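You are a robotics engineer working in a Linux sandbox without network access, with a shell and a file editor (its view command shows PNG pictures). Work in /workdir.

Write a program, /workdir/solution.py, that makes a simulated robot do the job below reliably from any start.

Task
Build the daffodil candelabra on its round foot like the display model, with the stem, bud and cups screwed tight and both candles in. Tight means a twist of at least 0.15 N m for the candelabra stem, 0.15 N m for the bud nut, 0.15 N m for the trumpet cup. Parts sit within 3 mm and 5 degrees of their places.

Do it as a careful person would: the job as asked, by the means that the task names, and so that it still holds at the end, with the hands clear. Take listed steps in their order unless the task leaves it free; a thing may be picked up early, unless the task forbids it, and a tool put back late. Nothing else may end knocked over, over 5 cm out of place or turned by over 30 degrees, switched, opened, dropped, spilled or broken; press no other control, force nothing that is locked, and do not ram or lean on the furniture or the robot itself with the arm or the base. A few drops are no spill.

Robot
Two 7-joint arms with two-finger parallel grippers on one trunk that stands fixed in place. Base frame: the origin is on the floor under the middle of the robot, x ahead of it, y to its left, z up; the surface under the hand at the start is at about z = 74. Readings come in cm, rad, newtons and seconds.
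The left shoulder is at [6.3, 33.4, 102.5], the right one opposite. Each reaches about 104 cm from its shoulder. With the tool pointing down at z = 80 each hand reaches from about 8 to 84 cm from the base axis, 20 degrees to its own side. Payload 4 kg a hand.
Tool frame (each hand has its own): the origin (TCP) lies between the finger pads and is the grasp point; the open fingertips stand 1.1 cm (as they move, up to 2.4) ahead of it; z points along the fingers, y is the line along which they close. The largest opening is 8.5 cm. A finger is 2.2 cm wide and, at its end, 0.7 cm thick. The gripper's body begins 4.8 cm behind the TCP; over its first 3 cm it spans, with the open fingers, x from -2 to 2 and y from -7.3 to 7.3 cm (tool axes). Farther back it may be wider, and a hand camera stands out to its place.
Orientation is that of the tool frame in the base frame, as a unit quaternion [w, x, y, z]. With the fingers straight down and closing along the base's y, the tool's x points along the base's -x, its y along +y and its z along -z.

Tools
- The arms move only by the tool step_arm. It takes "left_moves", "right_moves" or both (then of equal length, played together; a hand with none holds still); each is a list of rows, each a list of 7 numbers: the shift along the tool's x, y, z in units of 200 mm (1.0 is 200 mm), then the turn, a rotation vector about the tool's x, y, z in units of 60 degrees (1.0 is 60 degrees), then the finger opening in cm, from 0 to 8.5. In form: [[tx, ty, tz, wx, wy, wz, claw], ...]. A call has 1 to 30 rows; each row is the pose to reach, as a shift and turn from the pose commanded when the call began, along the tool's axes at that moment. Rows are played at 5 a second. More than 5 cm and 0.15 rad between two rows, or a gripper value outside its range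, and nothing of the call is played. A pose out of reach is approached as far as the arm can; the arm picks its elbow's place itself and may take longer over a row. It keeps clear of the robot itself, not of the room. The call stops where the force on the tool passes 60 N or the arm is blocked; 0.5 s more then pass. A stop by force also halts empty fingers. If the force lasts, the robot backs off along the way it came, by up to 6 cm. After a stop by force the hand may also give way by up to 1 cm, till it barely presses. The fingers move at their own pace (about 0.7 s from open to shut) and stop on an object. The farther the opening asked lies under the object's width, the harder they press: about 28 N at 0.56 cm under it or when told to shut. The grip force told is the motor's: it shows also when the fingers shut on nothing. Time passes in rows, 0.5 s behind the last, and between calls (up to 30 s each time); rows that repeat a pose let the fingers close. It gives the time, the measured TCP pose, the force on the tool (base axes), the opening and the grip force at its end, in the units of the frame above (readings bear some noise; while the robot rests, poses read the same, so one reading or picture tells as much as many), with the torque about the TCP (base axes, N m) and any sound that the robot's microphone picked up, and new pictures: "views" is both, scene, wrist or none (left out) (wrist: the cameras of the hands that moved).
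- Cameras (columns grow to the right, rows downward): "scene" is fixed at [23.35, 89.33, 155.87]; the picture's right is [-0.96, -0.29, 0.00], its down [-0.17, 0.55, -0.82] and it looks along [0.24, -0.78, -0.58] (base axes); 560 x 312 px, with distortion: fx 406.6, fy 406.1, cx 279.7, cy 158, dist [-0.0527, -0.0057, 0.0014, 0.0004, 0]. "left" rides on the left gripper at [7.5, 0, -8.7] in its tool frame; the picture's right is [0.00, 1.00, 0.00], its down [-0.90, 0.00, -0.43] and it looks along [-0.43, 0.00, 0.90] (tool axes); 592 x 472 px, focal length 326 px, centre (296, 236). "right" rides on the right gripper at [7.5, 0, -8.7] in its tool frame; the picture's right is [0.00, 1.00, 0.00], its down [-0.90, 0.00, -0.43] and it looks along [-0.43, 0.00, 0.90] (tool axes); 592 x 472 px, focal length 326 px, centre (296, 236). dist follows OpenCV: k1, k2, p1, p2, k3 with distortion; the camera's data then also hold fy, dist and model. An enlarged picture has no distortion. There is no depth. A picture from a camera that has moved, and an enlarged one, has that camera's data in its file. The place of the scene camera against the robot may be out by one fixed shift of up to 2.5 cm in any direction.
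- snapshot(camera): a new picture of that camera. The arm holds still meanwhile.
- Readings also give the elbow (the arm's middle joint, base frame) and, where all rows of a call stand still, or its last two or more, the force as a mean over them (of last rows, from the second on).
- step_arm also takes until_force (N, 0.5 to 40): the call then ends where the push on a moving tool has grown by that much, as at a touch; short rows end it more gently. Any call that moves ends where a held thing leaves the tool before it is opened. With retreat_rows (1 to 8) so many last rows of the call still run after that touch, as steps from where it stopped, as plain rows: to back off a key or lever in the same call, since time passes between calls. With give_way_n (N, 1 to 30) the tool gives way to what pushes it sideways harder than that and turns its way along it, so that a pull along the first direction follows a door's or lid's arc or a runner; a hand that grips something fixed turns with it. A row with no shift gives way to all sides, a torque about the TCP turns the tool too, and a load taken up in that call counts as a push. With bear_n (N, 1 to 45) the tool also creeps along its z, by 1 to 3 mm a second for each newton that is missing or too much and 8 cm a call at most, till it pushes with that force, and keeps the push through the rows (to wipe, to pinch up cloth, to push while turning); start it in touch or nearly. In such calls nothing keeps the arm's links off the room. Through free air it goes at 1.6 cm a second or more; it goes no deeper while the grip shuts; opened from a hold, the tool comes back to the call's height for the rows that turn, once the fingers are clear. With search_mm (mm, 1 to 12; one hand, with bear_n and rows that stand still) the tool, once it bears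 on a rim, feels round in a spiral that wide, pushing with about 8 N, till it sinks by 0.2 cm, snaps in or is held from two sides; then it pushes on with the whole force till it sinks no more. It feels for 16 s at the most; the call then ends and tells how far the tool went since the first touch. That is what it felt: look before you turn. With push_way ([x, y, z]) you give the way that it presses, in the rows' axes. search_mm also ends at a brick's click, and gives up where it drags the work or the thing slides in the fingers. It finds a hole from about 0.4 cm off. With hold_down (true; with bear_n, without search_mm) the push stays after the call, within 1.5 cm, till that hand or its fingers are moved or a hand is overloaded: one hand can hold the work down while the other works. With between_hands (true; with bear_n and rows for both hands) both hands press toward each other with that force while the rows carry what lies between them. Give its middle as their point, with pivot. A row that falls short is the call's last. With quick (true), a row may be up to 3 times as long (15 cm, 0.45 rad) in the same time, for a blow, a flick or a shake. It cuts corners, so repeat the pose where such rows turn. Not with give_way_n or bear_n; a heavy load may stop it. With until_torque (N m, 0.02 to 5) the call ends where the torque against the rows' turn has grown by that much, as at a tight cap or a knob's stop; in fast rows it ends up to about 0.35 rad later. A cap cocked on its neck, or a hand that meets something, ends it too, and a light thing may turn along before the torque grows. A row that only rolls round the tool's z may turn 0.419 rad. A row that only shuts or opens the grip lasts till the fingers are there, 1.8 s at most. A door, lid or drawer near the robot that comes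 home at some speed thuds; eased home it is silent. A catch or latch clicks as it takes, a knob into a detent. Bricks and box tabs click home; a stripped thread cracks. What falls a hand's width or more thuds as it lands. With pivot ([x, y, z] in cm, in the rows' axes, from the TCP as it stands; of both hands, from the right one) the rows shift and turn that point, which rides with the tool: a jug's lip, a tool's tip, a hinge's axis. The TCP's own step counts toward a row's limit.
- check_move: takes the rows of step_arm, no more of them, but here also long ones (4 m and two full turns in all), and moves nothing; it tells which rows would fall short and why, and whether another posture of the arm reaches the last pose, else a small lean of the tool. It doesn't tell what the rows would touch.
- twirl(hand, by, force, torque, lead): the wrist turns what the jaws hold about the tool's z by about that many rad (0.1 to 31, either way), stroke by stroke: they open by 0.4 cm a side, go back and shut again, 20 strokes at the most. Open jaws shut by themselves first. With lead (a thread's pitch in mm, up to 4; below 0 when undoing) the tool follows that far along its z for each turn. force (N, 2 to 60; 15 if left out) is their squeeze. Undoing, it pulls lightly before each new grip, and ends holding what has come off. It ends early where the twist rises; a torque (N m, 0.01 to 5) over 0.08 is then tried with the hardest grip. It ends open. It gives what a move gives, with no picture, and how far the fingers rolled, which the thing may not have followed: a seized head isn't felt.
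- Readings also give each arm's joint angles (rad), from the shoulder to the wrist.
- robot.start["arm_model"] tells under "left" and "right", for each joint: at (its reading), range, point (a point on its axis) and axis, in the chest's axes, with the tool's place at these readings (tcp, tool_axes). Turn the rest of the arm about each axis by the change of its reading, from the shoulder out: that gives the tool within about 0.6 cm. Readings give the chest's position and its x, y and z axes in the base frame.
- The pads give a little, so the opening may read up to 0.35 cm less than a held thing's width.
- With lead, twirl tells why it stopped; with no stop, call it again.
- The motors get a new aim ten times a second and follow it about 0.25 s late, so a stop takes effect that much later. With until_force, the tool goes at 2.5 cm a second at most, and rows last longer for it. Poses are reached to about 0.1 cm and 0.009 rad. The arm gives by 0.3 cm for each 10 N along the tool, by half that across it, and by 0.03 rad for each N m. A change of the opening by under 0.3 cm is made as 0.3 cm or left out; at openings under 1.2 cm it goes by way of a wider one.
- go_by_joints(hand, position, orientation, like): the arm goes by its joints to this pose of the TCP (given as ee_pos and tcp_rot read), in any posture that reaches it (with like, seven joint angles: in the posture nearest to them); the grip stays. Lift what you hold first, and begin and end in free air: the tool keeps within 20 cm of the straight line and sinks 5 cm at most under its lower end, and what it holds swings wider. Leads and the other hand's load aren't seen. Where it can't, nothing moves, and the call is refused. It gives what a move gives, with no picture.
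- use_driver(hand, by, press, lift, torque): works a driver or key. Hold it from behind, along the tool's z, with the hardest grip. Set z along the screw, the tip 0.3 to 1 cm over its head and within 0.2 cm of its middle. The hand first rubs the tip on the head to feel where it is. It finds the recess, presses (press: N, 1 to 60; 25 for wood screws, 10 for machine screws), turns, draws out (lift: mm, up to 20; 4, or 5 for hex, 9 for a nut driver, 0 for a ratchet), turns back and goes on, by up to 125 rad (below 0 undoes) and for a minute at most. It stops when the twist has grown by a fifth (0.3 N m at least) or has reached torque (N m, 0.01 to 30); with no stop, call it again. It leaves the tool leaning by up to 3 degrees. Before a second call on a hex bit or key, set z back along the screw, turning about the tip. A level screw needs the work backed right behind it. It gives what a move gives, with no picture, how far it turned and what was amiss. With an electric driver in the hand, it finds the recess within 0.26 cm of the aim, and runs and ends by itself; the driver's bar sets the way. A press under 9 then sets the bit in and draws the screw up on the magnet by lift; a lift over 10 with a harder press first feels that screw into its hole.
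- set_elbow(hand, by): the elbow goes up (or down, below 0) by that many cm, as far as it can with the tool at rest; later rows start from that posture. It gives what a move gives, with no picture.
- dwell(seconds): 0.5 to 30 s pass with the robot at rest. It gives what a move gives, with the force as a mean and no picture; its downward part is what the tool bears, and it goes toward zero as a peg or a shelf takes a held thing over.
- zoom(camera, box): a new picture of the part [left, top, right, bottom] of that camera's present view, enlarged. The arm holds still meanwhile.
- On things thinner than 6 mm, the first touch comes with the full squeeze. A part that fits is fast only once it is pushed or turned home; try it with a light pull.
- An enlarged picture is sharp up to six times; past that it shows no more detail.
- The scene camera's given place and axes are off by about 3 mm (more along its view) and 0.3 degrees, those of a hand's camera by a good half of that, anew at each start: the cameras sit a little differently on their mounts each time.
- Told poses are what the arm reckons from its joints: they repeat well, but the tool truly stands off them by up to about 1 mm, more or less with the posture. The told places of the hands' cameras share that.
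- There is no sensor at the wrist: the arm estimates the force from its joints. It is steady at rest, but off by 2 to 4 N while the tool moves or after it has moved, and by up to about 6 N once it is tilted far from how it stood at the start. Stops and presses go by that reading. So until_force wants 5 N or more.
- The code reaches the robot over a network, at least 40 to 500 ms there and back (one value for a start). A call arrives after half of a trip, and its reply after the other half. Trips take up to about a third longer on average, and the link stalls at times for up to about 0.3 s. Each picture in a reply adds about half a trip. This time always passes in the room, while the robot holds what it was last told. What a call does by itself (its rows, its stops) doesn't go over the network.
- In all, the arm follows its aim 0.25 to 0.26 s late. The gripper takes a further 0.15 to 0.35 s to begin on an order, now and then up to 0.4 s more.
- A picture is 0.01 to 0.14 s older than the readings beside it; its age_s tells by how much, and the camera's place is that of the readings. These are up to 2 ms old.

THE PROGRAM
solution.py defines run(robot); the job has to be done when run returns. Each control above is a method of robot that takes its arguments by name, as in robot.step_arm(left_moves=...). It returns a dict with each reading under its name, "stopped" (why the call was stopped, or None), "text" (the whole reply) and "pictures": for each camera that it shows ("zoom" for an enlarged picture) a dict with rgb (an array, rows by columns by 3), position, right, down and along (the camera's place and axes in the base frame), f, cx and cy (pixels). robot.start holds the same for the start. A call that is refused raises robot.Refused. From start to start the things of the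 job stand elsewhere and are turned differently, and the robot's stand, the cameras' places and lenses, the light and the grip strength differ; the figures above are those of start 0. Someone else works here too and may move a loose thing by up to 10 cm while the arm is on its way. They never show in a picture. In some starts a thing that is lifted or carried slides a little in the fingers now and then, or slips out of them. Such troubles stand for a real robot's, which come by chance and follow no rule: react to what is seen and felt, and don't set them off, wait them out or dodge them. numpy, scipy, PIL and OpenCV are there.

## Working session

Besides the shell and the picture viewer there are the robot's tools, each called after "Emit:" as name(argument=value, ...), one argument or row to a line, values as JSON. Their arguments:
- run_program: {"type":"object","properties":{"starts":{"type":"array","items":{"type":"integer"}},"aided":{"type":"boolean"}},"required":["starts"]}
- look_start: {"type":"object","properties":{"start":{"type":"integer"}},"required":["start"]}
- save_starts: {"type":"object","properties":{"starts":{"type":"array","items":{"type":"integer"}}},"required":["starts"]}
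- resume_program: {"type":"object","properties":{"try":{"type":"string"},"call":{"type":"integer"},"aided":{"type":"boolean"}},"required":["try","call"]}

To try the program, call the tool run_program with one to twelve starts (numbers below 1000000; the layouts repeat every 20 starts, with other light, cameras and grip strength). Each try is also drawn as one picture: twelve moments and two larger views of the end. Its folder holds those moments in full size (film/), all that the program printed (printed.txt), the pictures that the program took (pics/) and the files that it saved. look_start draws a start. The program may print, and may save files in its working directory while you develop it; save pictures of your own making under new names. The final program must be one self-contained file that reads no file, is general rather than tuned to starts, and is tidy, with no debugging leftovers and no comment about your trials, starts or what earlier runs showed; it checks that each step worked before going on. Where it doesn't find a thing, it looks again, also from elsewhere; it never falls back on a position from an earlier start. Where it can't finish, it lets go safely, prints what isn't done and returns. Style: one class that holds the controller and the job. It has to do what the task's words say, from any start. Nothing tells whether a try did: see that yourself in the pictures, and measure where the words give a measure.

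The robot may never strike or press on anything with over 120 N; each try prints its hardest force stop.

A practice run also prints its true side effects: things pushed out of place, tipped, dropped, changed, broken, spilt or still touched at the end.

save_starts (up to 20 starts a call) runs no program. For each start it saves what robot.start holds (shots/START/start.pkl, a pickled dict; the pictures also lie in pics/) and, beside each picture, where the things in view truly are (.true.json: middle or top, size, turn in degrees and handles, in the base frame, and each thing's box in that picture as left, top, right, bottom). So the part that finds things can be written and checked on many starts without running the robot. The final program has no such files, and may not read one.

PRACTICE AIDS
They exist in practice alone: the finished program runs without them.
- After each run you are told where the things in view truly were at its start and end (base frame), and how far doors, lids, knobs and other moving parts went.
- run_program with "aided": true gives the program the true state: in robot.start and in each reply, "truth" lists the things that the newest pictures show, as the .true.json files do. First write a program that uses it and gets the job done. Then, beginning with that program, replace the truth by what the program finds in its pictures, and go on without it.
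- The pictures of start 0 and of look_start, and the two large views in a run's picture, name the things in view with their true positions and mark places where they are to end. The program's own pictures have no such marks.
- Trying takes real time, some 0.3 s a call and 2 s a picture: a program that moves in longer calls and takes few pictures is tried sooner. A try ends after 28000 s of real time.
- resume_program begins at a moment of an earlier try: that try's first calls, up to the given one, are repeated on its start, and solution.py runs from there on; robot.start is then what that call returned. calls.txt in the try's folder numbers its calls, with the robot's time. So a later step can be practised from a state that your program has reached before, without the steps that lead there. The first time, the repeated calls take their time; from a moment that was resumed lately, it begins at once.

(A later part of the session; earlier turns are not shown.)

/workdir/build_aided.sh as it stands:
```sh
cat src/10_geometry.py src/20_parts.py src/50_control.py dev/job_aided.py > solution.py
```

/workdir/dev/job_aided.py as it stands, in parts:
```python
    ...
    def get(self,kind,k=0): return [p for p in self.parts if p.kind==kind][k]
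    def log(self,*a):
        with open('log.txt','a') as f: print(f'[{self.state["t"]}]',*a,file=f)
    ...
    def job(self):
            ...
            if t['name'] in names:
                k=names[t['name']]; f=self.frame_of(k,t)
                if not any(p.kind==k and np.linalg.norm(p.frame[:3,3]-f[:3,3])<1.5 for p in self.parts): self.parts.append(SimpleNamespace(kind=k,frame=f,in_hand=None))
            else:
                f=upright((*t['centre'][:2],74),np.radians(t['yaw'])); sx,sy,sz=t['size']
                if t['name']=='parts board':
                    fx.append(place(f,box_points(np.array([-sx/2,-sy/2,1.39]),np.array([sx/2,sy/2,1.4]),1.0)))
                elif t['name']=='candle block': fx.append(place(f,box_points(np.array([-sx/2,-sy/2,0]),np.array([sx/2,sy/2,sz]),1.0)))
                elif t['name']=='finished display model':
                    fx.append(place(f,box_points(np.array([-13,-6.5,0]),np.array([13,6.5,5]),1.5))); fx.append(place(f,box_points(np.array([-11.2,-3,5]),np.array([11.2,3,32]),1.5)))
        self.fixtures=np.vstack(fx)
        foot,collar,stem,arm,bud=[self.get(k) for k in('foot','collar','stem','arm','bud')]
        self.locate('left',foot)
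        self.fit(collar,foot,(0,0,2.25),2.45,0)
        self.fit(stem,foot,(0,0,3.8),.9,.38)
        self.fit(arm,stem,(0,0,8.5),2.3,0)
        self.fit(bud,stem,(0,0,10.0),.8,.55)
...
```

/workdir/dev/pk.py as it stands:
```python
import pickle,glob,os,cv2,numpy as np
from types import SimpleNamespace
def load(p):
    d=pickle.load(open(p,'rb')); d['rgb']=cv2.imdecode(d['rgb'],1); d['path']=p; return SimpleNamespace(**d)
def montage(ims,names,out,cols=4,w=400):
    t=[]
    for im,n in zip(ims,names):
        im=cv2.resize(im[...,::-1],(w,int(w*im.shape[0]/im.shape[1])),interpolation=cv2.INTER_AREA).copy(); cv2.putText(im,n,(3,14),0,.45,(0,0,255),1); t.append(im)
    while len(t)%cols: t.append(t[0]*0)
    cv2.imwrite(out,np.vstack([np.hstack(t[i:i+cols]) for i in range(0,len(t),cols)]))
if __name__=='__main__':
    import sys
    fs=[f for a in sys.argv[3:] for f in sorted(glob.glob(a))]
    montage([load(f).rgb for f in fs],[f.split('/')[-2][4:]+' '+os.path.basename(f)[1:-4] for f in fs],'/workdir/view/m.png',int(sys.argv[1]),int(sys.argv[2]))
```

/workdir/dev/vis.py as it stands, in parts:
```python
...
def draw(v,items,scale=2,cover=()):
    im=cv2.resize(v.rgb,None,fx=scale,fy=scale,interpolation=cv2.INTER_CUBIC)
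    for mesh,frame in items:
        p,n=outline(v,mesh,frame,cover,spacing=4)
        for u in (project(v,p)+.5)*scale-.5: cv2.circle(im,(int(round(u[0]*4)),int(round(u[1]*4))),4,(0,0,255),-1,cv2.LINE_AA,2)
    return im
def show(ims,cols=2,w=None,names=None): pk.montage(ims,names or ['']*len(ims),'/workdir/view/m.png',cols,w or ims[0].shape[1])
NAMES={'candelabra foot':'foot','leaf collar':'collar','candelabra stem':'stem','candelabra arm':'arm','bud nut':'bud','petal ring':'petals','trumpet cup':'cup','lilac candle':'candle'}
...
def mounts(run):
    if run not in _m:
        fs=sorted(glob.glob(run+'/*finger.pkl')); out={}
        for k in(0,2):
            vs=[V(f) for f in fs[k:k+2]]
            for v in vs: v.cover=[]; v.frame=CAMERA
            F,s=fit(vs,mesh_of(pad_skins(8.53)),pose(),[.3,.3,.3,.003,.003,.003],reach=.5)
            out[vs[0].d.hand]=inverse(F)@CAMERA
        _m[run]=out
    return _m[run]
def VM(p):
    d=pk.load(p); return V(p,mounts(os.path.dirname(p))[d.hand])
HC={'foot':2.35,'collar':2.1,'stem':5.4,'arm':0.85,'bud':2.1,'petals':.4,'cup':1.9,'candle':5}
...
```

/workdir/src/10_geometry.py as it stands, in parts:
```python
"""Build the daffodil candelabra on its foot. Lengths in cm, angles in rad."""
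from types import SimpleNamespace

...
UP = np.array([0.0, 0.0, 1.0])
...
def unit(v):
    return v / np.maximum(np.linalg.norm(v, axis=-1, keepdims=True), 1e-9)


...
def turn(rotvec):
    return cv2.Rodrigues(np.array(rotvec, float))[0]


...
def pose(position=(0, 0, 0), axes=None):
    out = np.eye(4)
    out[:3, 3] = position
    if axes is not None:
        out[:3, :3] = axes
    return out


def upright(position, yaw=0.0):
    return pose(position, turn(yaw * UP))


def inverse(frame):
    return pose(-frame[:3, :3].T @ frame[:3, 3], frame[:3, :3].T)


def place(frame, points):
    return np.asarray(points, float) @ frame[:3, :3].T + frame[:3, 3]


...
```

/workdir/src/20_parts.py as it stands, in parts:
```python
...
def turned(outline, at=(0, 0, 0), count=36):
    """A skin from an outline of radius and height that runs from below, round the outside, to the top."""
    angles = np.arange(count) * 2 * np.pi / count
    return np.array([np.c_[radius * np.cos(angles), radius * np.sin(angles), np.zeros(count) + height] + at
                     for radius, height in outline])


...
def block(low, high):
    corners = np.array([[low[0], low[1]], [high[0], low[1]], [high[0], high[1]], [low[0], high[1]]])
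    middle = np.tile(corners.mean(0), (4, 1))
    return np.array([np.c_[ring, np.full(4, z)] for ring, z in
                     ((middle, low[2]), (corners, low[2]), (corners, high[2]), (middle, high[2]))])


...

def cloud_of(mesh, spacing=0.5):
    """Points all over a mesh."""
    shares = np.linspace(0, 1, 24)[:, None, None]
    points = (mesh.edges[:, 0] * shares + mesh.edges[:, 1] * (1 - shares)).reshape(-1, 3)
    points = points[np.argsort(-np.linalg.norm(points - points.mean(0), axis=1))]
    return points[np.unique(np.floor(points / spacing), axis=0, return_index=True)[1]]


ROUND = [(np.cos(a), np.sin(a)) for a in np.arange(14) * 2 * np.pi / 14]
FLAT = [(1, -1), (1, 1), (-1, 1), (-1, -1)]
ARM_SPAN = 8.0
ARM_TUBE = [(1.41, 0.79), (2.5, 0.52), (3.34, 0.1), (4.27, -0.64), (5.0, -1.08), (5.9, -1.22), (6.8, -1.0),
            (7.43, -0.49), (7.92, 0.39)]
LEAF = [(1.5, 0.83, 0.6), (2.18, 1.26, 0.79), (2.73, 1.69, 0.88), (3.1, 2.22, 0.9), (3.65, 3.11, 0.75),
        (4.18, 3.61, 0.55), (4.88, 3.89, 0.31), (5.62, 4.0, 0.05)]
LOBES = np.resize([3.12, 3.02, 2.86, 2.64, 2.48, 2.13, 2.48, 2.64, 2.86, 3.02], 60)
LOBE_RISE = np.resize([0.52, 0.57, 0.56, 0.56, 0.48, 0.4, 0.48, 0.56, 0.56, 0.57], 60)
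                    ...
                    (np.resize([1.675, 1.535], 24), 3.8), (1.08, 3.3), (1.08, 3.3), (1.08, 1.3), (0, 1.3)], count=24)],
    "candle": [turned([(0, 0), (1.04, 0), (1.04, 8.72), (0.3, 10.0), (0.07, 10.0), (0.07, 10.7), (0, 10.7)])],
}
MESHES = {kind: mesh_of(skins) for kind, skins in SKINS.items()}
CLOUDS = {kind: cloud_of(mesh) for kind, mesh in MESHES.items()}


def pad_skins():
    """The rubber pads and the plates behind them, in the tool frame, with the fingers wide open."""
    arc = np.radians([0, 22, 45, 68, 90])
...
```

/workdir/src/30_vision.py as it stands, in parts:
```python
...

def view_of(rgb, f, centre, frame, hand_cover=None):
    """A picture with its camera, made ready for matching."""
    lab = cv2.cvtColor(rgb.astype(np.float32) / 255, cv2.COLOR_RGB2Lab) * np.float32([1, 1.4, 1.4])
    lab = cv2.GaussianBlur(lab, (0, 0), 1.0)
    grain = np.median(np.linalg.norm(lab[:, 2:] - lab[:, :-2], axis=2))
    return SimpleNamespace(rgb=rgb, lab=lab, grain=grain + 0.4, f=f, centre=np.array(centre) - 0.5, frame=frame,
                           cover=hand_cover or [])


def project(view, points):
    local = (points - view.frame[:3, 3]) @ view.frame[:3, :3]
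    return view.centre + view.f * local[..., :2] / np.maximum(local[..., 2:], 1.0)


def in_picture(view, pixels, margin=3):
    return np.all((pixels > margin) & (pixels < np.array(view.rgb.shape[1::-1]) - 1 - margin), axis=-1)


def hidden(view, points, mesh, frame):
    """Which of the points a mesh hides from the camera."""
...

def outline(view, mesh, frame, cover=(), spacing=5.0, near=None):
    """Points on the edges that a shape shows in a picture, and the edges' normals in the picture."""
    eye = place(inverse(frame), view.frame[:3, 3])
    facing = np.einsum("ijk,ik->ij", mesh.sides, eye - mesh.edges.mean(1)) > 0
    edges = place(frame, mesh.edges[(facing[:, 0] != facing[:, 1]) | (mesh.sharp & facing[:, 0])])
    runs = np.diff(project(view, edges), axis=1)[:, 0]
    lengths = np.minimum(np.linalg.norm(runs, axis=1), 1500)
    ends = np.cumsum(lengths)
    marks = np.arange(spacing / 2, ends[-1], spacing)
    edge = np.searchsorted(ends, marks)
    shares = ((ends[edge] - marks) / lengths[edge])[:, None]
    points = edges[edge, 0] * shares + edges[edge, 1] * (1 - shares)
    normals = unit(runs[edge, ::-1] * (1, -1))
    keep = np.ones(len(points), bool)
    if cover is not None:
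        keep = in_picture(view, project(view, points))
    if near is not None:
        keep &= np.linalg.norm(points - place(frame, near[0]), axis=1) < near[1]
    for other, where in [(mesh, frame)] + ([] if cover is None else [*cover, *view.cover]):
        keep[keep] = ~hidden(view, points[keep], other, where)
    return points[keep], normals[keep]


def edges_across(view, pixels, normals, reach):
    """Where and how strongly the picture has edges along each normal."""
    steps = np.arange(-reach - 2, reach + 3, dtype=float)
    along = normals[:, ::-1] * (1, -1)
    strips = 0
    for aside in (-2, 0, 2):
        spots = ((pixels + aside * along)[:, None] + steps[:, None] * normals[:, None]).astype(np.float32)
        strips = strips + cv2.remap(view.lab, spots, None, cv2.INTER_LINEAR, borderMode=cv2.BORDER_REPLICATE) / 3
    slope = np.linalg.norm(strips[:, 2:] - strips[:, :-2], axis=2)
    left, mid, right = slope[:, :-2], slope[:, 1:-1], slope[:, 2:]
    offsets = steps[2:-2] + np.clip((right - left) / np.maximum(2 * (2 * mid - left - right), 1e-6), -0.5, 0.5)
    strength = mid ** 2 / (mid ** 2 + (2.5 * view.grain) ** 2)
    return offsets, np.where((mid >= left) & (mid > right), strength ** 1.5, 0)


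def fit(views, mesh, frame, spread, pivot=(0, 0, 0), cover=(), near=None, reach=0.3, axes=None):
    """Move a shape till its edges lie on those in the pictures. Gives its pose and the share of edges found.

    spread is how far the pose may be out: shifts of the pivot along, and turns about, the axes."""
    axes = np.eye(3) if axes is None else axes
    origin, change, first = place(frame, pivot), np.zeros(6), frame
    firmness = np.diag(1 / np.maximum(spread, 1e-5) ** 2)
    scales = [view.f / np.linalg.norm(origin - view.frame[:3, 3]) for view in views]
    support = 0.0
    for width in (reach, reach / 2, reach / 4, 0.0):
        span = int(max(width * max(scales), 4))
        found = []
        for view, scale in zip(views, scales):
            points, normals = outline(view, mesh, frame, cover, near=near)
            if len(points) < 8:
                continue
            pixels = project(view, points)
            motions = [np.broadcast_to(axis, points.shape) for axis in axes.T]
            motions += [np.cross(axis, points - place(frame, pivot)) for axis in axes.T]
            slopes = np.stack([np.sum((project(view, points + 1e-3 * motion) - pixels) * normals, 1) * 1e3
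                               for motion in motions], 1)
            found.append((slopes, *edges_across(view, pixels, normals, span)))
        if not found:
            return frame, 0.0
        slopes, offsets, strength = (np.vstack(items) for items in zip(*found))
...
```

View /workdir/view/m.png

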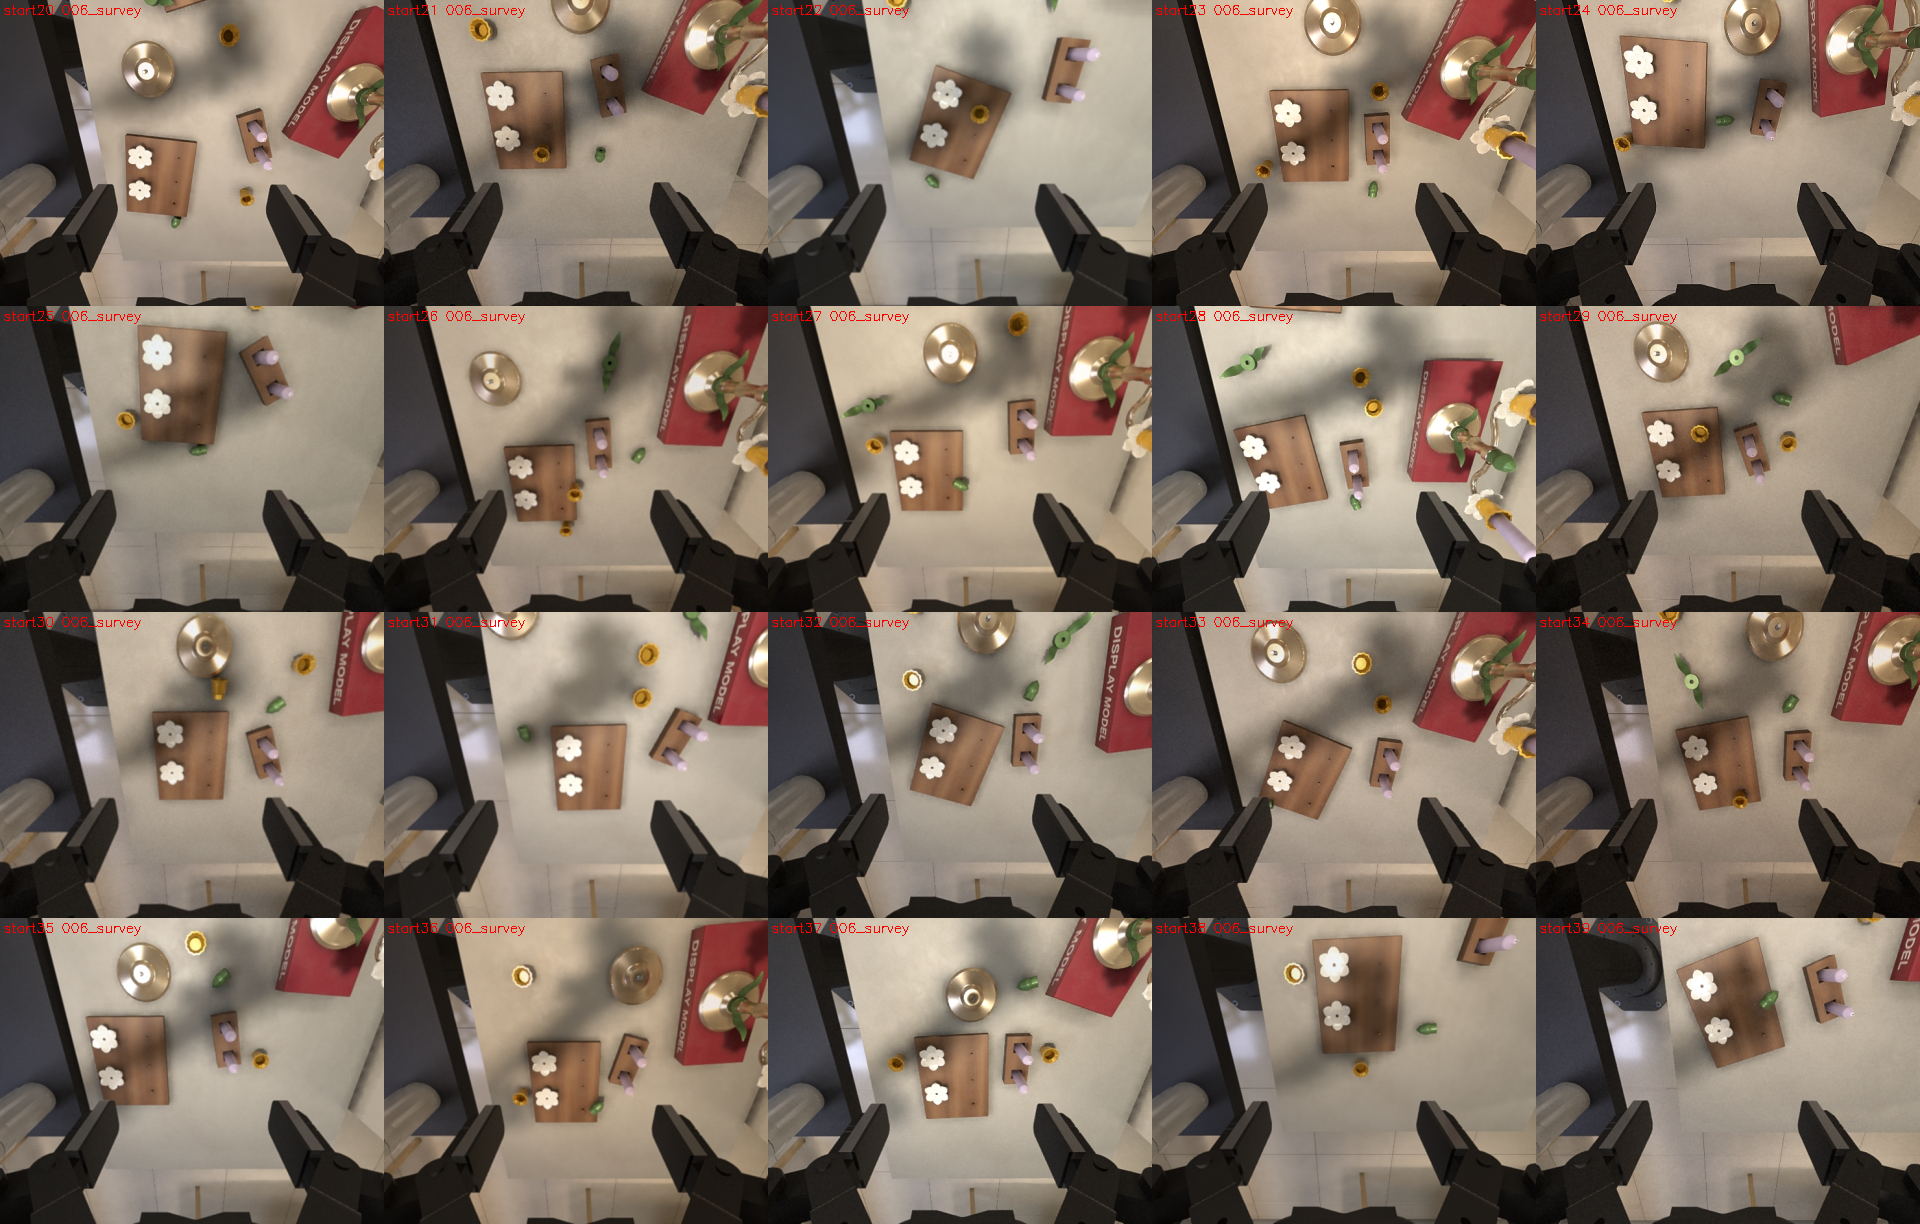

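```bash
cd /workdir; sed -i 's/mesh_of(pad_skins(8.53))/mesh_of(pad_skins())/; s/v.cover=\[\]; v.frame=CAMERA/v.cover=[]; v.frame=C0/; s/inverse(F)@CAMERA/inverse(F)@C0/; s/^_m={}/_m={}; C0=shifted(CAMERA,(0,0,.13))/' dev/vis.py
cat > dev/col.py <<'EOF'
exec(open('/workdir/dev/vis.py').read())
import matplotlib
EOF
python3 dev/col.py 2>&1 | tail -1
cat > dev/col.py <<'EOF'
exec(open('/workdir/dev/vis.py').read())
D={}; boards={0:[],1:[]}
for r in sorted(glob.glob('/workdir/runs/009*')+glob.glob('/workdir/runs/010*')):
    vs=[VM(f) for f in sorted(glob.glob(r+'/*survey.pkl'))]
    for v in vs:
        lg=np.log(cv2.GaussianBlur(v.rgb.astype(np.float32),(0,0),.8)+6); ch=lg[...,[0,2]]-lg[...,1:2]
        g=np.array([(x,y,74.) for x in np.arange(34,66,1.) for y in np.arange(-40,45,1.)]); p=project(v,g); p=p[in_picture(v,p)&(p[:,1]<270)].astype(int)
        wb=np.median(ch[p[:,1],p[:,0]],0); ch=ch-wb; D.setdefault('wb',[]).append(wb[None]); D.setdefault('table',[]).append(ch[p[:,1],p[:,0]])
        for t in v.d.truth:
            k=NAMES.get(t['name']); c=np.array(t['centre'])
            if k and t['tilt']<20:
                F=upright(c-HC[k]*UP,np.radians(t['yaw'])); m=MESHES[k]; P=m.faces.mean(1); e=place(inverse(F),v.frame[:3,3]); ar=np.linalg.norm(np.cross(m.faces[:,2]-m.faces[:,0],m.faces[:,3]-m.faces[:,1]),axis=1)
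                w=ar*np.maximum(np.sum(unit(e-P)*m.normals,1)-.4,0); P=place(F,P[np.random.choice(len(P),60,p=w/w.sum())])
            elif k: P=c+np.random.randn(60,3)*.35
            elif t['name'] in('parts board','display riser','candle block'):
                k=t['name']; h={'parts board':1.4,'display riser':5,'candle block':2.6}[k]; F=upright((*c[:2],74+h),np.radians(t['yaw'])); P=place(F,(np.random.rand(100,3)-.5)*[*t['size'][:2],0]*.9)
                if k=='parts board':
                    X,Y=np.meshgrid(np.arange(-12.5,12.5,.05),np.arange(9.5,-9.5,-.05)); pp=project(v,place(F,np.dstack([X,Y,0*X]))).astype(np.float32)
                    if pp[...,1].min()>0 and pp[...,1].max()<290: boards[int(t['size'][2]>4)].append(cv2.remap(v.rgb,pp,None,cv2.INTER_CUBIC))
            else: continue
            p=project(v,P); p=p[in_picture(v,p)&(p[:,1]<270)].round().astype(int); D.setdefault(k,[]).append(ch[p[:,1],p[:,0]])
for k,a in D.items():
    a=np.vstack(a); print(k.ljust(14),len(a),'u',np.percentile(a[:,0],[5,20,50,80,95]).round(2),'v',np.percentile(a[:,1],[5,20,50,80,95]).round(2))
ims=[np.clip((np.mean(boards[k],0)-40)*1.8,0,255).astype(np.uint8) for k in(0,1)]; show(ims,2)
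EOF
python3 dev/col.py
```

```text
ModuleNotFoundError: No module named 'matplotlib'
wb             80 u [0.04 0.06 0.08 0.1  0.13] v [-0.16 -0.14 -0.12 -0.11 -0.09]
table          81943 u [-0.02 -0.01  0.    0.17  0.24] v [-0.2  -0.13  0.    0.01  0.03]
foot           1957 u [-0.07  0.03  0.08  0.1   0.13] v [-0.21 -0.17 -0.13 -0.05  0.11]
collar         1537 u [-0.31 -0.29 -0.26 -0.23 -0.16] v [-0.46 -0.42 -0.37 -0.29 -0.21]
arm            1778 u [-0.07  0.02  0.08  0.11  0.17] v [-0.2  -0.15 -0.12 -0.02  0.11]
petals         3842 u [-0.12 -0.08 -0.05 -0.02 -0.01] v [0.01 0.03 0.05 0.09 0.12]
candle         3906 u [-0.01  0.04  0.05  0.07  0.13] v [0.13 0.16 0.18 0.2  0.24]
stem           1361 u [-0.05  0.02  0.07  0.3   0.35] v [-0.42 -0.32 -0.12 -0.01  0.1 ]
bud            1612 u [-0.3  -0.28 -0.26 -0.24 -0.22] v [-0.41 -0.39 -0.35 -0.29 -0.24]
cup            3674 u [-0.06  0.07  0.22  0.27  0.34] v [-1.25 -1.05 -0.84 -0.36  0.01]
parts board    6095 u [-0.04  0.14  0.2   0.23  0.26] v [-0.23 -0.19 -0.15 -0.1   0.04]
candle block   3111 u [0.05 0.1  0.2  0.23 0.25] v [-0.2  -0.18 -0.13  0.15  0.2 ]
display riser  697 u [-0.1   0.08  0.73  0.82  0.88] v [-0.33 -0.19  0.1   0.14  0.16]
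```

View /workdir/view/m.png

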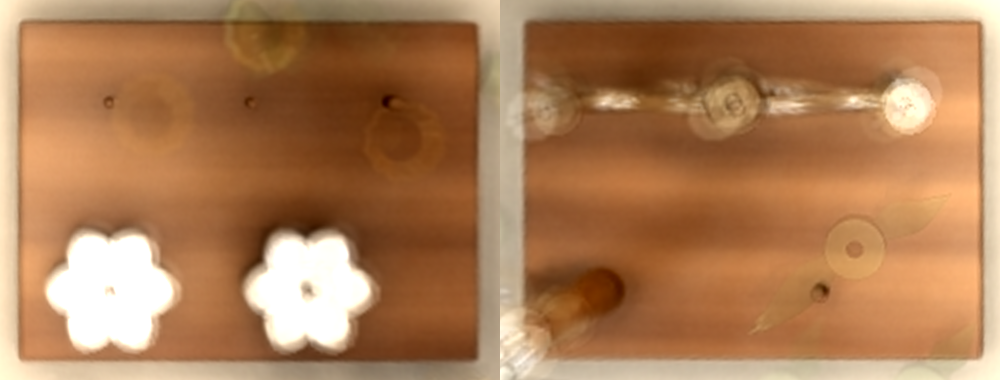

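```bash
cd /workdir; python3 - <<'EOF'
s=open('src/20_parts.py').read()
a=s.index('def cloud_of'); b=s.index('ROUND = [')
s=s[:a]+'''def cloud_of(mesh, spacing=0.5):
    """Points all over a mesh, the outermost first."""
    shares = np.linspace(0, 1, 30 if len(mesh.faces) < 500 else 14)
    u, v = (grid.reshape(-1, 1) for grid in np.meshgrid(shares, shares))
    points = (np.c_[(1 - u) * (1 - v), u * (1 - v), u * v, (1 - u) * v] @ mesh.faces).reshape(-1, 3)
    points = points[np.argsort(-np.linalg.norm(points - points.mean(0), axis=1))]
    cells = np.floor(points / spacing) @ (1e6, 1e3, 1)
    return points[np.sort(np.unique(cells, return_index=True)[1])]


def board(*pegs):
    return [block((-11.5, -8.5, 0), (11.5, 8.5, 1.4))] + [
        turned([(radius, 1.4), (radius, top), (0, top)], (x, y, 0), 8) for x, y, radius, top in pegs]


'''+s[b:]
s=s.replace('''(0.07, 10.7), (0, 10.7)])],
}
''','''(0.07, 10.7), (0, 10.7)])],
    "stem board": board((0, 4.5, 0.9, 3.7), (-7.5, -5, 0.35, 2.3), (3.5, -5, 0.35, 2.7)),
    "petal board": board((-7, -4.5, 0.9, 2.6), (2.5, -4.5, 0.9, 2.6), *[(x, 4.5, 0.25, 2.2) for x in (-7, 0, 7)]),
    "candle block": [block((-6, -2.75, 0), (6, 2.75, 2.6))],
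    "riser": [block((-13, -6.5, 0), (13, 6.5, 5))],
    "model": [block((-5.6, -5.6, 5), (5.6, 5.6, 11)), block((-11.3, -3.2, 11), (11.3, 3.2, 32))],
}
''')
s=s.replace('''CLOUDS = {kind: cloud_of(mesh) for kind, mesh in MESHES.items()}
''','''CLOUDS = {kind: cloud_of(mesh, 0.5 if np.ptp(mesh.faces) < 20 else 0.9) for kind, mesh in MESHES.items()}


def look(colour, middle, period, *rests):
    """middle: a point on the axis; period: the turn after which the shape repeats, 0 if it is round;
    rests: ways to lie or stand, as tilt about x in degrees and lift over the ground."""
    return SimpleNamespace(colour=colour, middle=middle * UP, period=period, rests=rests)


# Colours are ranges of log(red / green) and log(blue / green), with the table's as zero.
GREEN, YELLOW, LILAC = ((-0.5, -0.7), (-0.1, -0.12)), ((0, -3), (0.7, -0.42)), ((-0.02, 0.1), (0.2, 0.4))
WHITE, BRASS = ((-0.2, -0.03), (0.02, 0.16)), ((0.02, -0.65), (0.45, -0.04))
WOOD, RED = ((0.11, -0.3), (0.35, -0.06)), ((0.45, -0.1), (2, 0.5))
LOOKS = {
    "foot": look(BRASS, 1.5, 0, (0, 0)),
    "collar": look(GREEN, 0.7, np.pi, (0, 0), (80, 0), (145, 0)),
    "stem": look(BRASS, 5.0, 0, (0, 0), (91, 0)),
    "arm": look(BRASS, 0.7, np.pi, (0, 0.6), (90, 0)),
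    "bud": look(GREEN, 2.0, 0, (85, 0), (107, 0), (0, 0)),
    "petals": look(WHITE, 0.3, np.pi / 3, (0, 1.2), (0, 0), (180, 0)),
    "cup": look(YELLOW, 2.0, np.pi / 6, (0, 0), (80, 0), (180, 0)),
    "candle": look(LILAC, 5.0, 0, (0, 0.6), (90, 0)),
    "stem board": look(WOOD, 1.4, 2 * np.pi, (0, 0)),
    "petal board": look(WOOD, 1.4, 2 * np.pi, (0, 0)),
    "candle block": look(WOOD, 2.6, np.pi, (0, 0)),
    "riser": look(RED, 5.0, np.pi, (0, 0)),
}
''')
open('src/20_parts.py','w').write(s)

s=open('src/30_vision.py').read()
a=s.index('def view_of'); b=s.index('def project')
s=s[:a]+'''def view_of(rgb, f, centre, frame, cover=(), tint=(0.08, -0.12)):
    """A picture with its camera, made ready for matching. cover: meshes with poses that hide things in it."""
    lab = cv2.cvtColor(rgb.astype(np.float32) / 255, cv2.COLOR_RGB2Lab) * np.float32([1, 1.4, 1.4])
    lab = cv2.GaussianBlur(lab, (0, 0), 1.0)
    grain = np.median(np.linalg.norm(lab[:, 2:] - lab[:, :-2], axis=2))
    logs = np.log(cv2.GaussianBlur(rgb.astype(np.float32), (0, 0), 0.8) + 6)
    return SimpleNamespace(rgb=rgb, lab=lab, grain=grain + 0.4, chroma=logs[..., ::2] - logs[..., 1:2],
                           tint=np.array(tint), f=f, centre=np.array(centre) - 0.5, frame=frame, cover=list(cover))


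'''+s[b:]
s=s.replace('''def outline(view, mesh, frame, cover=(), spacing=5.0, near=None):
    """Points on the edges that a shape shows in a picture, and the edges' normals in the picture."""''','''def outline(view, mesh, frame, count=None):
    """Points on the edges that a shape shows to a camera, and the edges' normals in the picture."""''')
a=s.index('    marks = np.arange(spacing'); b=s.index('def edges_across')
s=s[:a]+'''    spacing = ends[-1] / count if count else 5.0
    marks = np.arange(spacing / 2, ends[-1], spacing)
    edge = np.searchsorted(ends, marks)
    shares = ((ends[edge] - marks) / lengths[edge])[:, None]
    points = edges[edge, 0] * shares + edges[edge, 1] * (1 - shares)
    seen = ~hidden(view, points, mesh, frame)
    return points[seen], unit(runs[edge[seen], ::-1] * (1, -1))


def uncovered(view, points, cover):
    seen = in_picture(view, project(view, points))
    for mesh, frame in [*cover, *view.cover]:
        seen[seen] = ~hidden(view, points[seen], mesh, frame)
    return seen


def edge_strength(view, slope):
    return (slope ** 2 / (slope ** 2 + (2.5 * view.grain) ** 2)) ** 1.5


'''+s[b:]
s=s.replace('''    strength = mid ** 2 / (mid ** 2 + (2.5 * view.grain) ** 2)
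    return offsets, np.where((mid >= left) & (mid > right), strength ** 1.5, 0)''','''    return offsets, np.where((mid >= left) & (mid > right), edge_strength(view, mid), 0)''')
s=s.replace('''            points, normals = outline(view, mesh, frame, cover, near=near)
            if len(points) < 8:
                continue
''','''            points, normals = outline(view, mesh, frame)
            seen = uncovered(view, points, cover)
            if near:
                seen &= np.linalg.norm(points - place(frame, pivot), axis=1) < near
            points, normals = points[seen], normals[seen]
            if len(points) < 8:
                continue
''')
s=s.replace("spread is how far the pose may be out: shifts of the pivot along, and turns about, the axes.\"\"\"","spread is how far the pose may be out: shifts of the pivot along, and turns about, the axes.\n    With near, only edges that near to the pivot count.\"\"\"")
s+='''

# ---------------------------------------------------------------- searching for shapes

def clues(view, colour, blur, cover):
    """Four maps: edges (two, by their doubled angle), where the colour is, and what is in sight."""
    across, down = (cv2.Sobel(view.lab, -1, dx, 1 - dx, ksize=1) for dx in (1, 0))
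    field = np.sum((across + 1j * down) ** 2, axis=2)
    slope, way = np.sqrt(np.abs(field)), np.exp(0.5j * np.angle(field))
    grid, step = np.dstack(np.indices(slope.shape, np.float32)[::-1]), np.dstack([way.real, way.imag])
    ridge = np.all([slope >= cv2.remap(slope, grid + sign * step, None, cv2.INTER_LINEAR) for sign in (1, -1)], 0)
    field = way ** 2 * ridge * edge_strength(view, slope)
    edges = cv2.GaussianBlur(np.dstack([field.real, field.imag]), (0, 0), blur) * blur * 2.5
    edges /= np.maximum(np.linalg.norm(edges, axis=2, keepdims=True), 1)
    coloured = np.all((view.chroma > view.tint + colour[0]) & (view.chroma < view.tint + colour[1]), axis=2)
    sight = np.ones(slope.shape, np.uint8)
    for mesh, frame in [*cover, *view.cover]:
        for face in project(view, place(frame, mesh.faces)):
            cv2.fillConvexPoly(sight, face.astype(np.int32), 0)
    return (np.dstack([edges, coloured, sight]) * sight[..., None]).astype(np.float32)


def read_off(view, maps, points, shifts):
    """The maps' values at the points, for each shift of them."""
    local = (((points - view.frame[:3, 3]) @ view.frame[:3, :3]).astype(np.float32)
             + (shifts @ view.frame[:3, :3]).astype(np.float32)[:, None])
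    pixels = local[..., :2] * (np.float32(view.f) / np.maximum(local[..., 2:], 1)) + view.centre.astype(np.float32)
    return cv2.remap(maps, pixels, None, cv2.INTER_NEAREST)


def yaws_of(kind, tilt, step):
    period = LOOKS[kind].period if tilt % 180 == 0 else 2 * np.pi
    radius = np.linalg.norm(CLOUDS[kind][0] - LOOKS[kind].middle)
    return np.linspace(0, period, int(period * radius / (1.6 * step)) + 1, endpoint=False)


def rests_of(kind, step):
    """For each way to rest: the height of the middle over the ground, and the axes at each yaw."""
    for tilt, lift in LOOKS[kind].rests:
        axes = turn([np.radians(tilt), 0, 0])
        yield (lift - np.min((CLOUDS[kind] - LOOKS[kind].middle) @ axes[2]),
               [turn(yaw * UP) @ axes for yaw in yaws_of(kind, tilt, step)])


def search(views, kind, spots, rests, step, cover=()):
    """Try a shape at each of the spots in each way to rest. Gives scores with poses, the best first."""
    mesh, middle = MESHES[kind], LOOKS[kind].middle
    body = CLOUDS[kind][np.linspace(0, len(CLOUDS[kind]) - 1, 25).astype(int)] - middle
    distances = [np.percentile(np.linalg.norm(spots - view.frame[:3, 3], axis=1), 20) for view in views]
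    maps = [clues(view, LOOKS[kind].colour, max(0.5 * step * view.f / distance, 1.2), cover)
            for view, distance in zip(views, distances)]
    found = []
    for height, turns in rests:
        middles = spots + height * UP
        coloured = sum(read_off(view, picture, 0.3 * body @ turns[0].T, share)[..., 2].mean(1)
                       for view, picture in zip(views, maps) for share in [middles]) if len(middles) < 30000 else None
        found.append(coloured)
    return found
'''
s=s[:s.index('def search(')]+'''def search(views, kind, spots, rests, step, cover=()):
    """Try a shape at each of the spots in each way to rest. Gives scores with poses, the best first."""
    mesh, middle = MESHES[kind], LOOKS[kind].middle
    body = CLOUDS[kind][np.linspace(0, len(CLOUDS[kind]) - 1, 25).astype(int)] - middle
    distances = [np.percentile(np.linalg.norm(spots - view.frame[:3, 3], axis=1), 20) for view in views]
    maps = [clues(view, LOOKS[kind].colour, max(0.5 * step * view.f / distance, 1.2), cover)
            for view, distance in zip(views, distances)]
    tiles = np.floor((spots[:, :2] - spots[:, :2].min(0)) / (0.4 * min(distances))) @ (1000, 1)
    found = []
    for (height, turns), tile in product(rests, np.unique(tiles)):
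        middles = spots[tiles == tile] + height * UP
        hints = np.array([read_off(view, picture, body @ turns[0].T, middles)[..., 2].mean(1)
                          for view, picture in zip(views, maps)])
        middles = middles[hints.max(0) > 0.1]
        if not len(middles):
            continue
        centre = middles.mean(0)
        for axes in turns:
            edges, seen, coloured, inside = 0, 0.2, 0, 0.2
            for view, picture, hint in zip(views, maps, hints.max(1)):
                if hint > 0.03:
                    points, normals = outline(view, mesh, pose(centre - axes @ middle, axes), 70)
                    doubled = (normals @ (1, 1j)) ** 2
                    values = read_off(view, picture, np.vstack([points - centre, body @ axes.T]), middles)
                    rim, core = values[:, :len(points)], values[:, len(points):]
                    edges += (rim[..., 0] @ doubled.real + rim[..., 1] @ doubled.imag) / len(points)
                    seen += rim[..., 3].mean(1)
                    coloured += core[..., 2].mean(1)
                    inside += core[..., 3].mean(1)
            scores = edges / seen + 0.3 * coloured / inside
            for _ in range(2):
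                best = np.argmax(scores)
                found.append((scores[best], pose(middles[best] - axes @ middle, axes)))
                scores[np.linalg.norm(middles - middles[best], axis=1) < 2.5] = -1
    return sorted(found, key=lambda item: -item[0])
'''
open('src/30_vision.py','w').write(s)
s=open('src/10_geometry.py').read()
s=s.replace("from types import SimpleNamespace","from itertools import product\nfrom types import SimpleNamespace")
open('src/10_geometry.py','w').write(s)
s=open('dev/vis.py').read()
s=s.replace("p,n=outline(v,mesh,frame,cover,spacing=4)","p,n=outline(v,mesh,frame); p=p[uncovered(v,p,cover)]")
open('dev/vis.py','w').write(s)
EOF
cat > dev/t_search.py <<'EOF'
exec(open('/workdir/dev/vis.py').read())
import time
def grid(low,high,step): return np.stack(np.meshgrid(*[np.arange(a,b+1e-6,step) for a,b in zip(low,high)]),-1).reshape(-1,3)
NM={**NAMES,'display riser':'riser','finished display model':'riser','candle block':'candle block'}
for n in sys.argv[1:]:
    r=glob.glob(f'/workdir/runs/0[01][09]_start{n}')[0]; vs=[VM(f) for f in sorted(glob.glob(r+'/*survey.pkl'))]; T={}
    for v in vs:
        g=grid((34,-40,74),(66,45,74),1.); p=project(v,g); p=p[uncovered(v,g,[])].astype(int); v.tint=np.median(v.chroma[p[:,1],p[:,0]],0)
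        for t in v.d.truth:
            k=NM.get(t['name']) or ('stem board' if t['size'][2]>4 else 'petal board'); T.setdefault(k,{})[tuple(t['centre'][:2])]=t
    boards=[upright((*c,74),np.radians(t['yaw'])) for k in('stem board','petal board') for c,t in T[k].items()]
    (c,t),=list(T['riser'].items())[:1]; RF=upright((*c,74),np.radians(t['yaw'])); out=[]
    for k in LOOKS:
        t0=time.time(); fx=k not in HC; step=.9 if fx else .4
        sp=grid((18,-58,74),(92 if k=='riser' else 80,64,74),step)
        if not fx:
            for b in boards: sp[np.all(np.abs(place(inverse(b),sp)[:,:2])<(11.5,8.5),1),2]=75.4
        cov=[] if k=='riser' else [(MESHES[x],RF) for x in('riser','model')]
        F=search(vs,k,sp,list(rests_of(k,step))[:1 if k in('arm','stem','candle','petals') else 3],step,cov)
        good={};bad=0
        for s,f in F:
            m=place(f,LOOKS[k].middle); d={c:np.linalg.norm(m[:2]-c) for c in T.get(k.replace('stem b','petal b'),{})|T.get(k.replace('petal b','stem b'),{})}; c=min(d,key=d.get)
            if d[c]<1.5: good.setdefault(c,s)
            elif d[c]>3: bad=max(bad,s)
        out.append(f"{k[:6]} {'/'.join(f'{good.get(c,0):.2f}'[1:] for c in d)}>{bad:.2f} {time.time()-t0:.0f}s")
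    print(n,' | '.join(out),flush=True)
EOF
export OMP_NUM_THREADS=1; (timeout 550 python3 dev/t_search.py 20 21 22 > /tmp/a.txt 2>&1 &) ; timeout 550 python3 dev/t_search.py 30 32 39; sleep 5; cat /tmp/a.txt
```

```text
30 foot .69>0.39 1s | collar .60>0.35 3s | stem .54>0.38 1s | arm .53>0.38 14s | bud .49>0.63 1s | petals .58/.59>0.37 4s | cup .47/.59>0.38 1s | candle .50/.56>0.20 1s | stem b .81/.77>0.57 5s | petal  .73/.73>0.51 3s | candle .65>0.62 1s | riser .70>0.60 1s
32 foot .71>0.39 1s | collar .69>0.39 3s | stem .60>0.45 1s | arm .53>0.40 12s | bud .52>0.75 1s | petals .56/.62>0.40 3s | cup .72/.64>0.24 1s | candle .49/.56>0.20 1s | stem b .80/.81>0.56 5s | petal  .73/.75>0.50 4s | candle .79>0.74 1s | riser .70>0.69 1s
20 foot .78>0.42 1s | collar .49>0.45 3s | stem .62>0.42 1s | arm .65>0.41 13s | bud .60>0.80 2s | petals .55/.59>0.39 4s | cup .69/.71>0.26 2s | candle .69/.52>0.16 1s | stem b .80/.73>0.62 5s | petal  .80/.69>0.60 6s | candle .80>0.66 1s | riser .75>0.60 1s
21 foot .74>0.44 1s | collar .68>0.35 2s | stem .61>0.45 1s | arm .56>0.39 13s | bud .60>0.71 1s | petals .48/.50>0.38 4s | cup .73/.68>0.28 1s | candle .58/.66>0.15 1s | stem b .75/.85>0.55 3s | petal  .78/.81>0.54 3s | candle .75>0.73 1s | riser .66>0.58 1sTraceback (most recent call last):
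  File "/workdir/dev/t_search.py", line 12, in <module>
    (c,t),=list(T['riser'].items())[:1]; RF=upright((*c,74),np.radians(t['yaw'])); out=[]
                ~^^^^^^^^^
KeyError: 'riser'
```

```bash
cd /workdir; python3 - <<'EOF'
import sys; sys.path.insert(0,'dev')
import pk,glob,cv2
ims=[];n=[]
for s in (38,25,39):
    r=glob.glob(f'runs/0[01][09]_start{s}')[0]; ims.append(pk.load(r+'/v005_survey.pkl').rgb); n.append(str(s))
for s in (18,5,19):
    im=cv2.imread(f'shots/{s}/pics/000_scene.png')[...,::-1]; ims.append(cv2.copyMakeBorder(cv2.resize(im,(592,330)),0,142,0,0,0)); n.append(str(s))
pk.montage(ims,n,'view/m.png',3,560)
EOF
for r in 008_start7 008_start1; do grep -hE 'stroke|  opened|hold plan' runs/$r/log.txt | python3 -c "
import sys,re
out=''
for l in sys.stdin:
    if 'hold plan' in l: print(out); out=''; continue
    tz=float(re.search(r'Tz (\S+)',l).group(1))
    if 'stroke' in l: a=l.split()[2:4]; t0=float(l.split()[5]); t1=tz; g=re.search(r' g (\S+)',l).group(1); st='*' if 'torque' in l else ''
    else: out+=f' {a[1]}:{t1-tz:+.2f}{st}'
print(out,g)"; done
```

```text
 18.54:+0.00 20.11:+0.24 21.67:+0.18 23.24:+0.22 24.81:+0.24 26.38:+0.21 27.94:+0.27 29.50:+0.22 31.06:+0.24 32.63:+0.29 34.19:+0.30 35.72:-0.20*
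 30.27:-0.09 32.89:+0.21 35.50:-0.08 38.12:+0.17 38.23:-0.19* 38.75:-0.30*
 18.33:-0.15 19.15:-0.16* 21.77:+0.20 21.88:-0.29* 22.02:-0.20*
 18.34:+0.12 19.20:-0.29* 19.53:-0.06* 33.3

 18.54:+0.05 20.10:+0.27 21.66:+0.14 23.23:+0.24 24.80:+0.14 25.01:-0.21* 26.58:+0.12 28.14:+0.21 29.71:+0.25 29.78:-0.15* 31.34:+0.17 32.92:+0.00
 30.28:+0.03 32.90:-0.01 35.52:+0.00 37.90:-0.17* 38.20:-0.18*
 18.34:+0.13 19.53:-0.11* 19.54:-0.04*
 16.10:+0.01 18.73:-0.13 19.31:-0.18* 19.35:-0.31* 33.6
```

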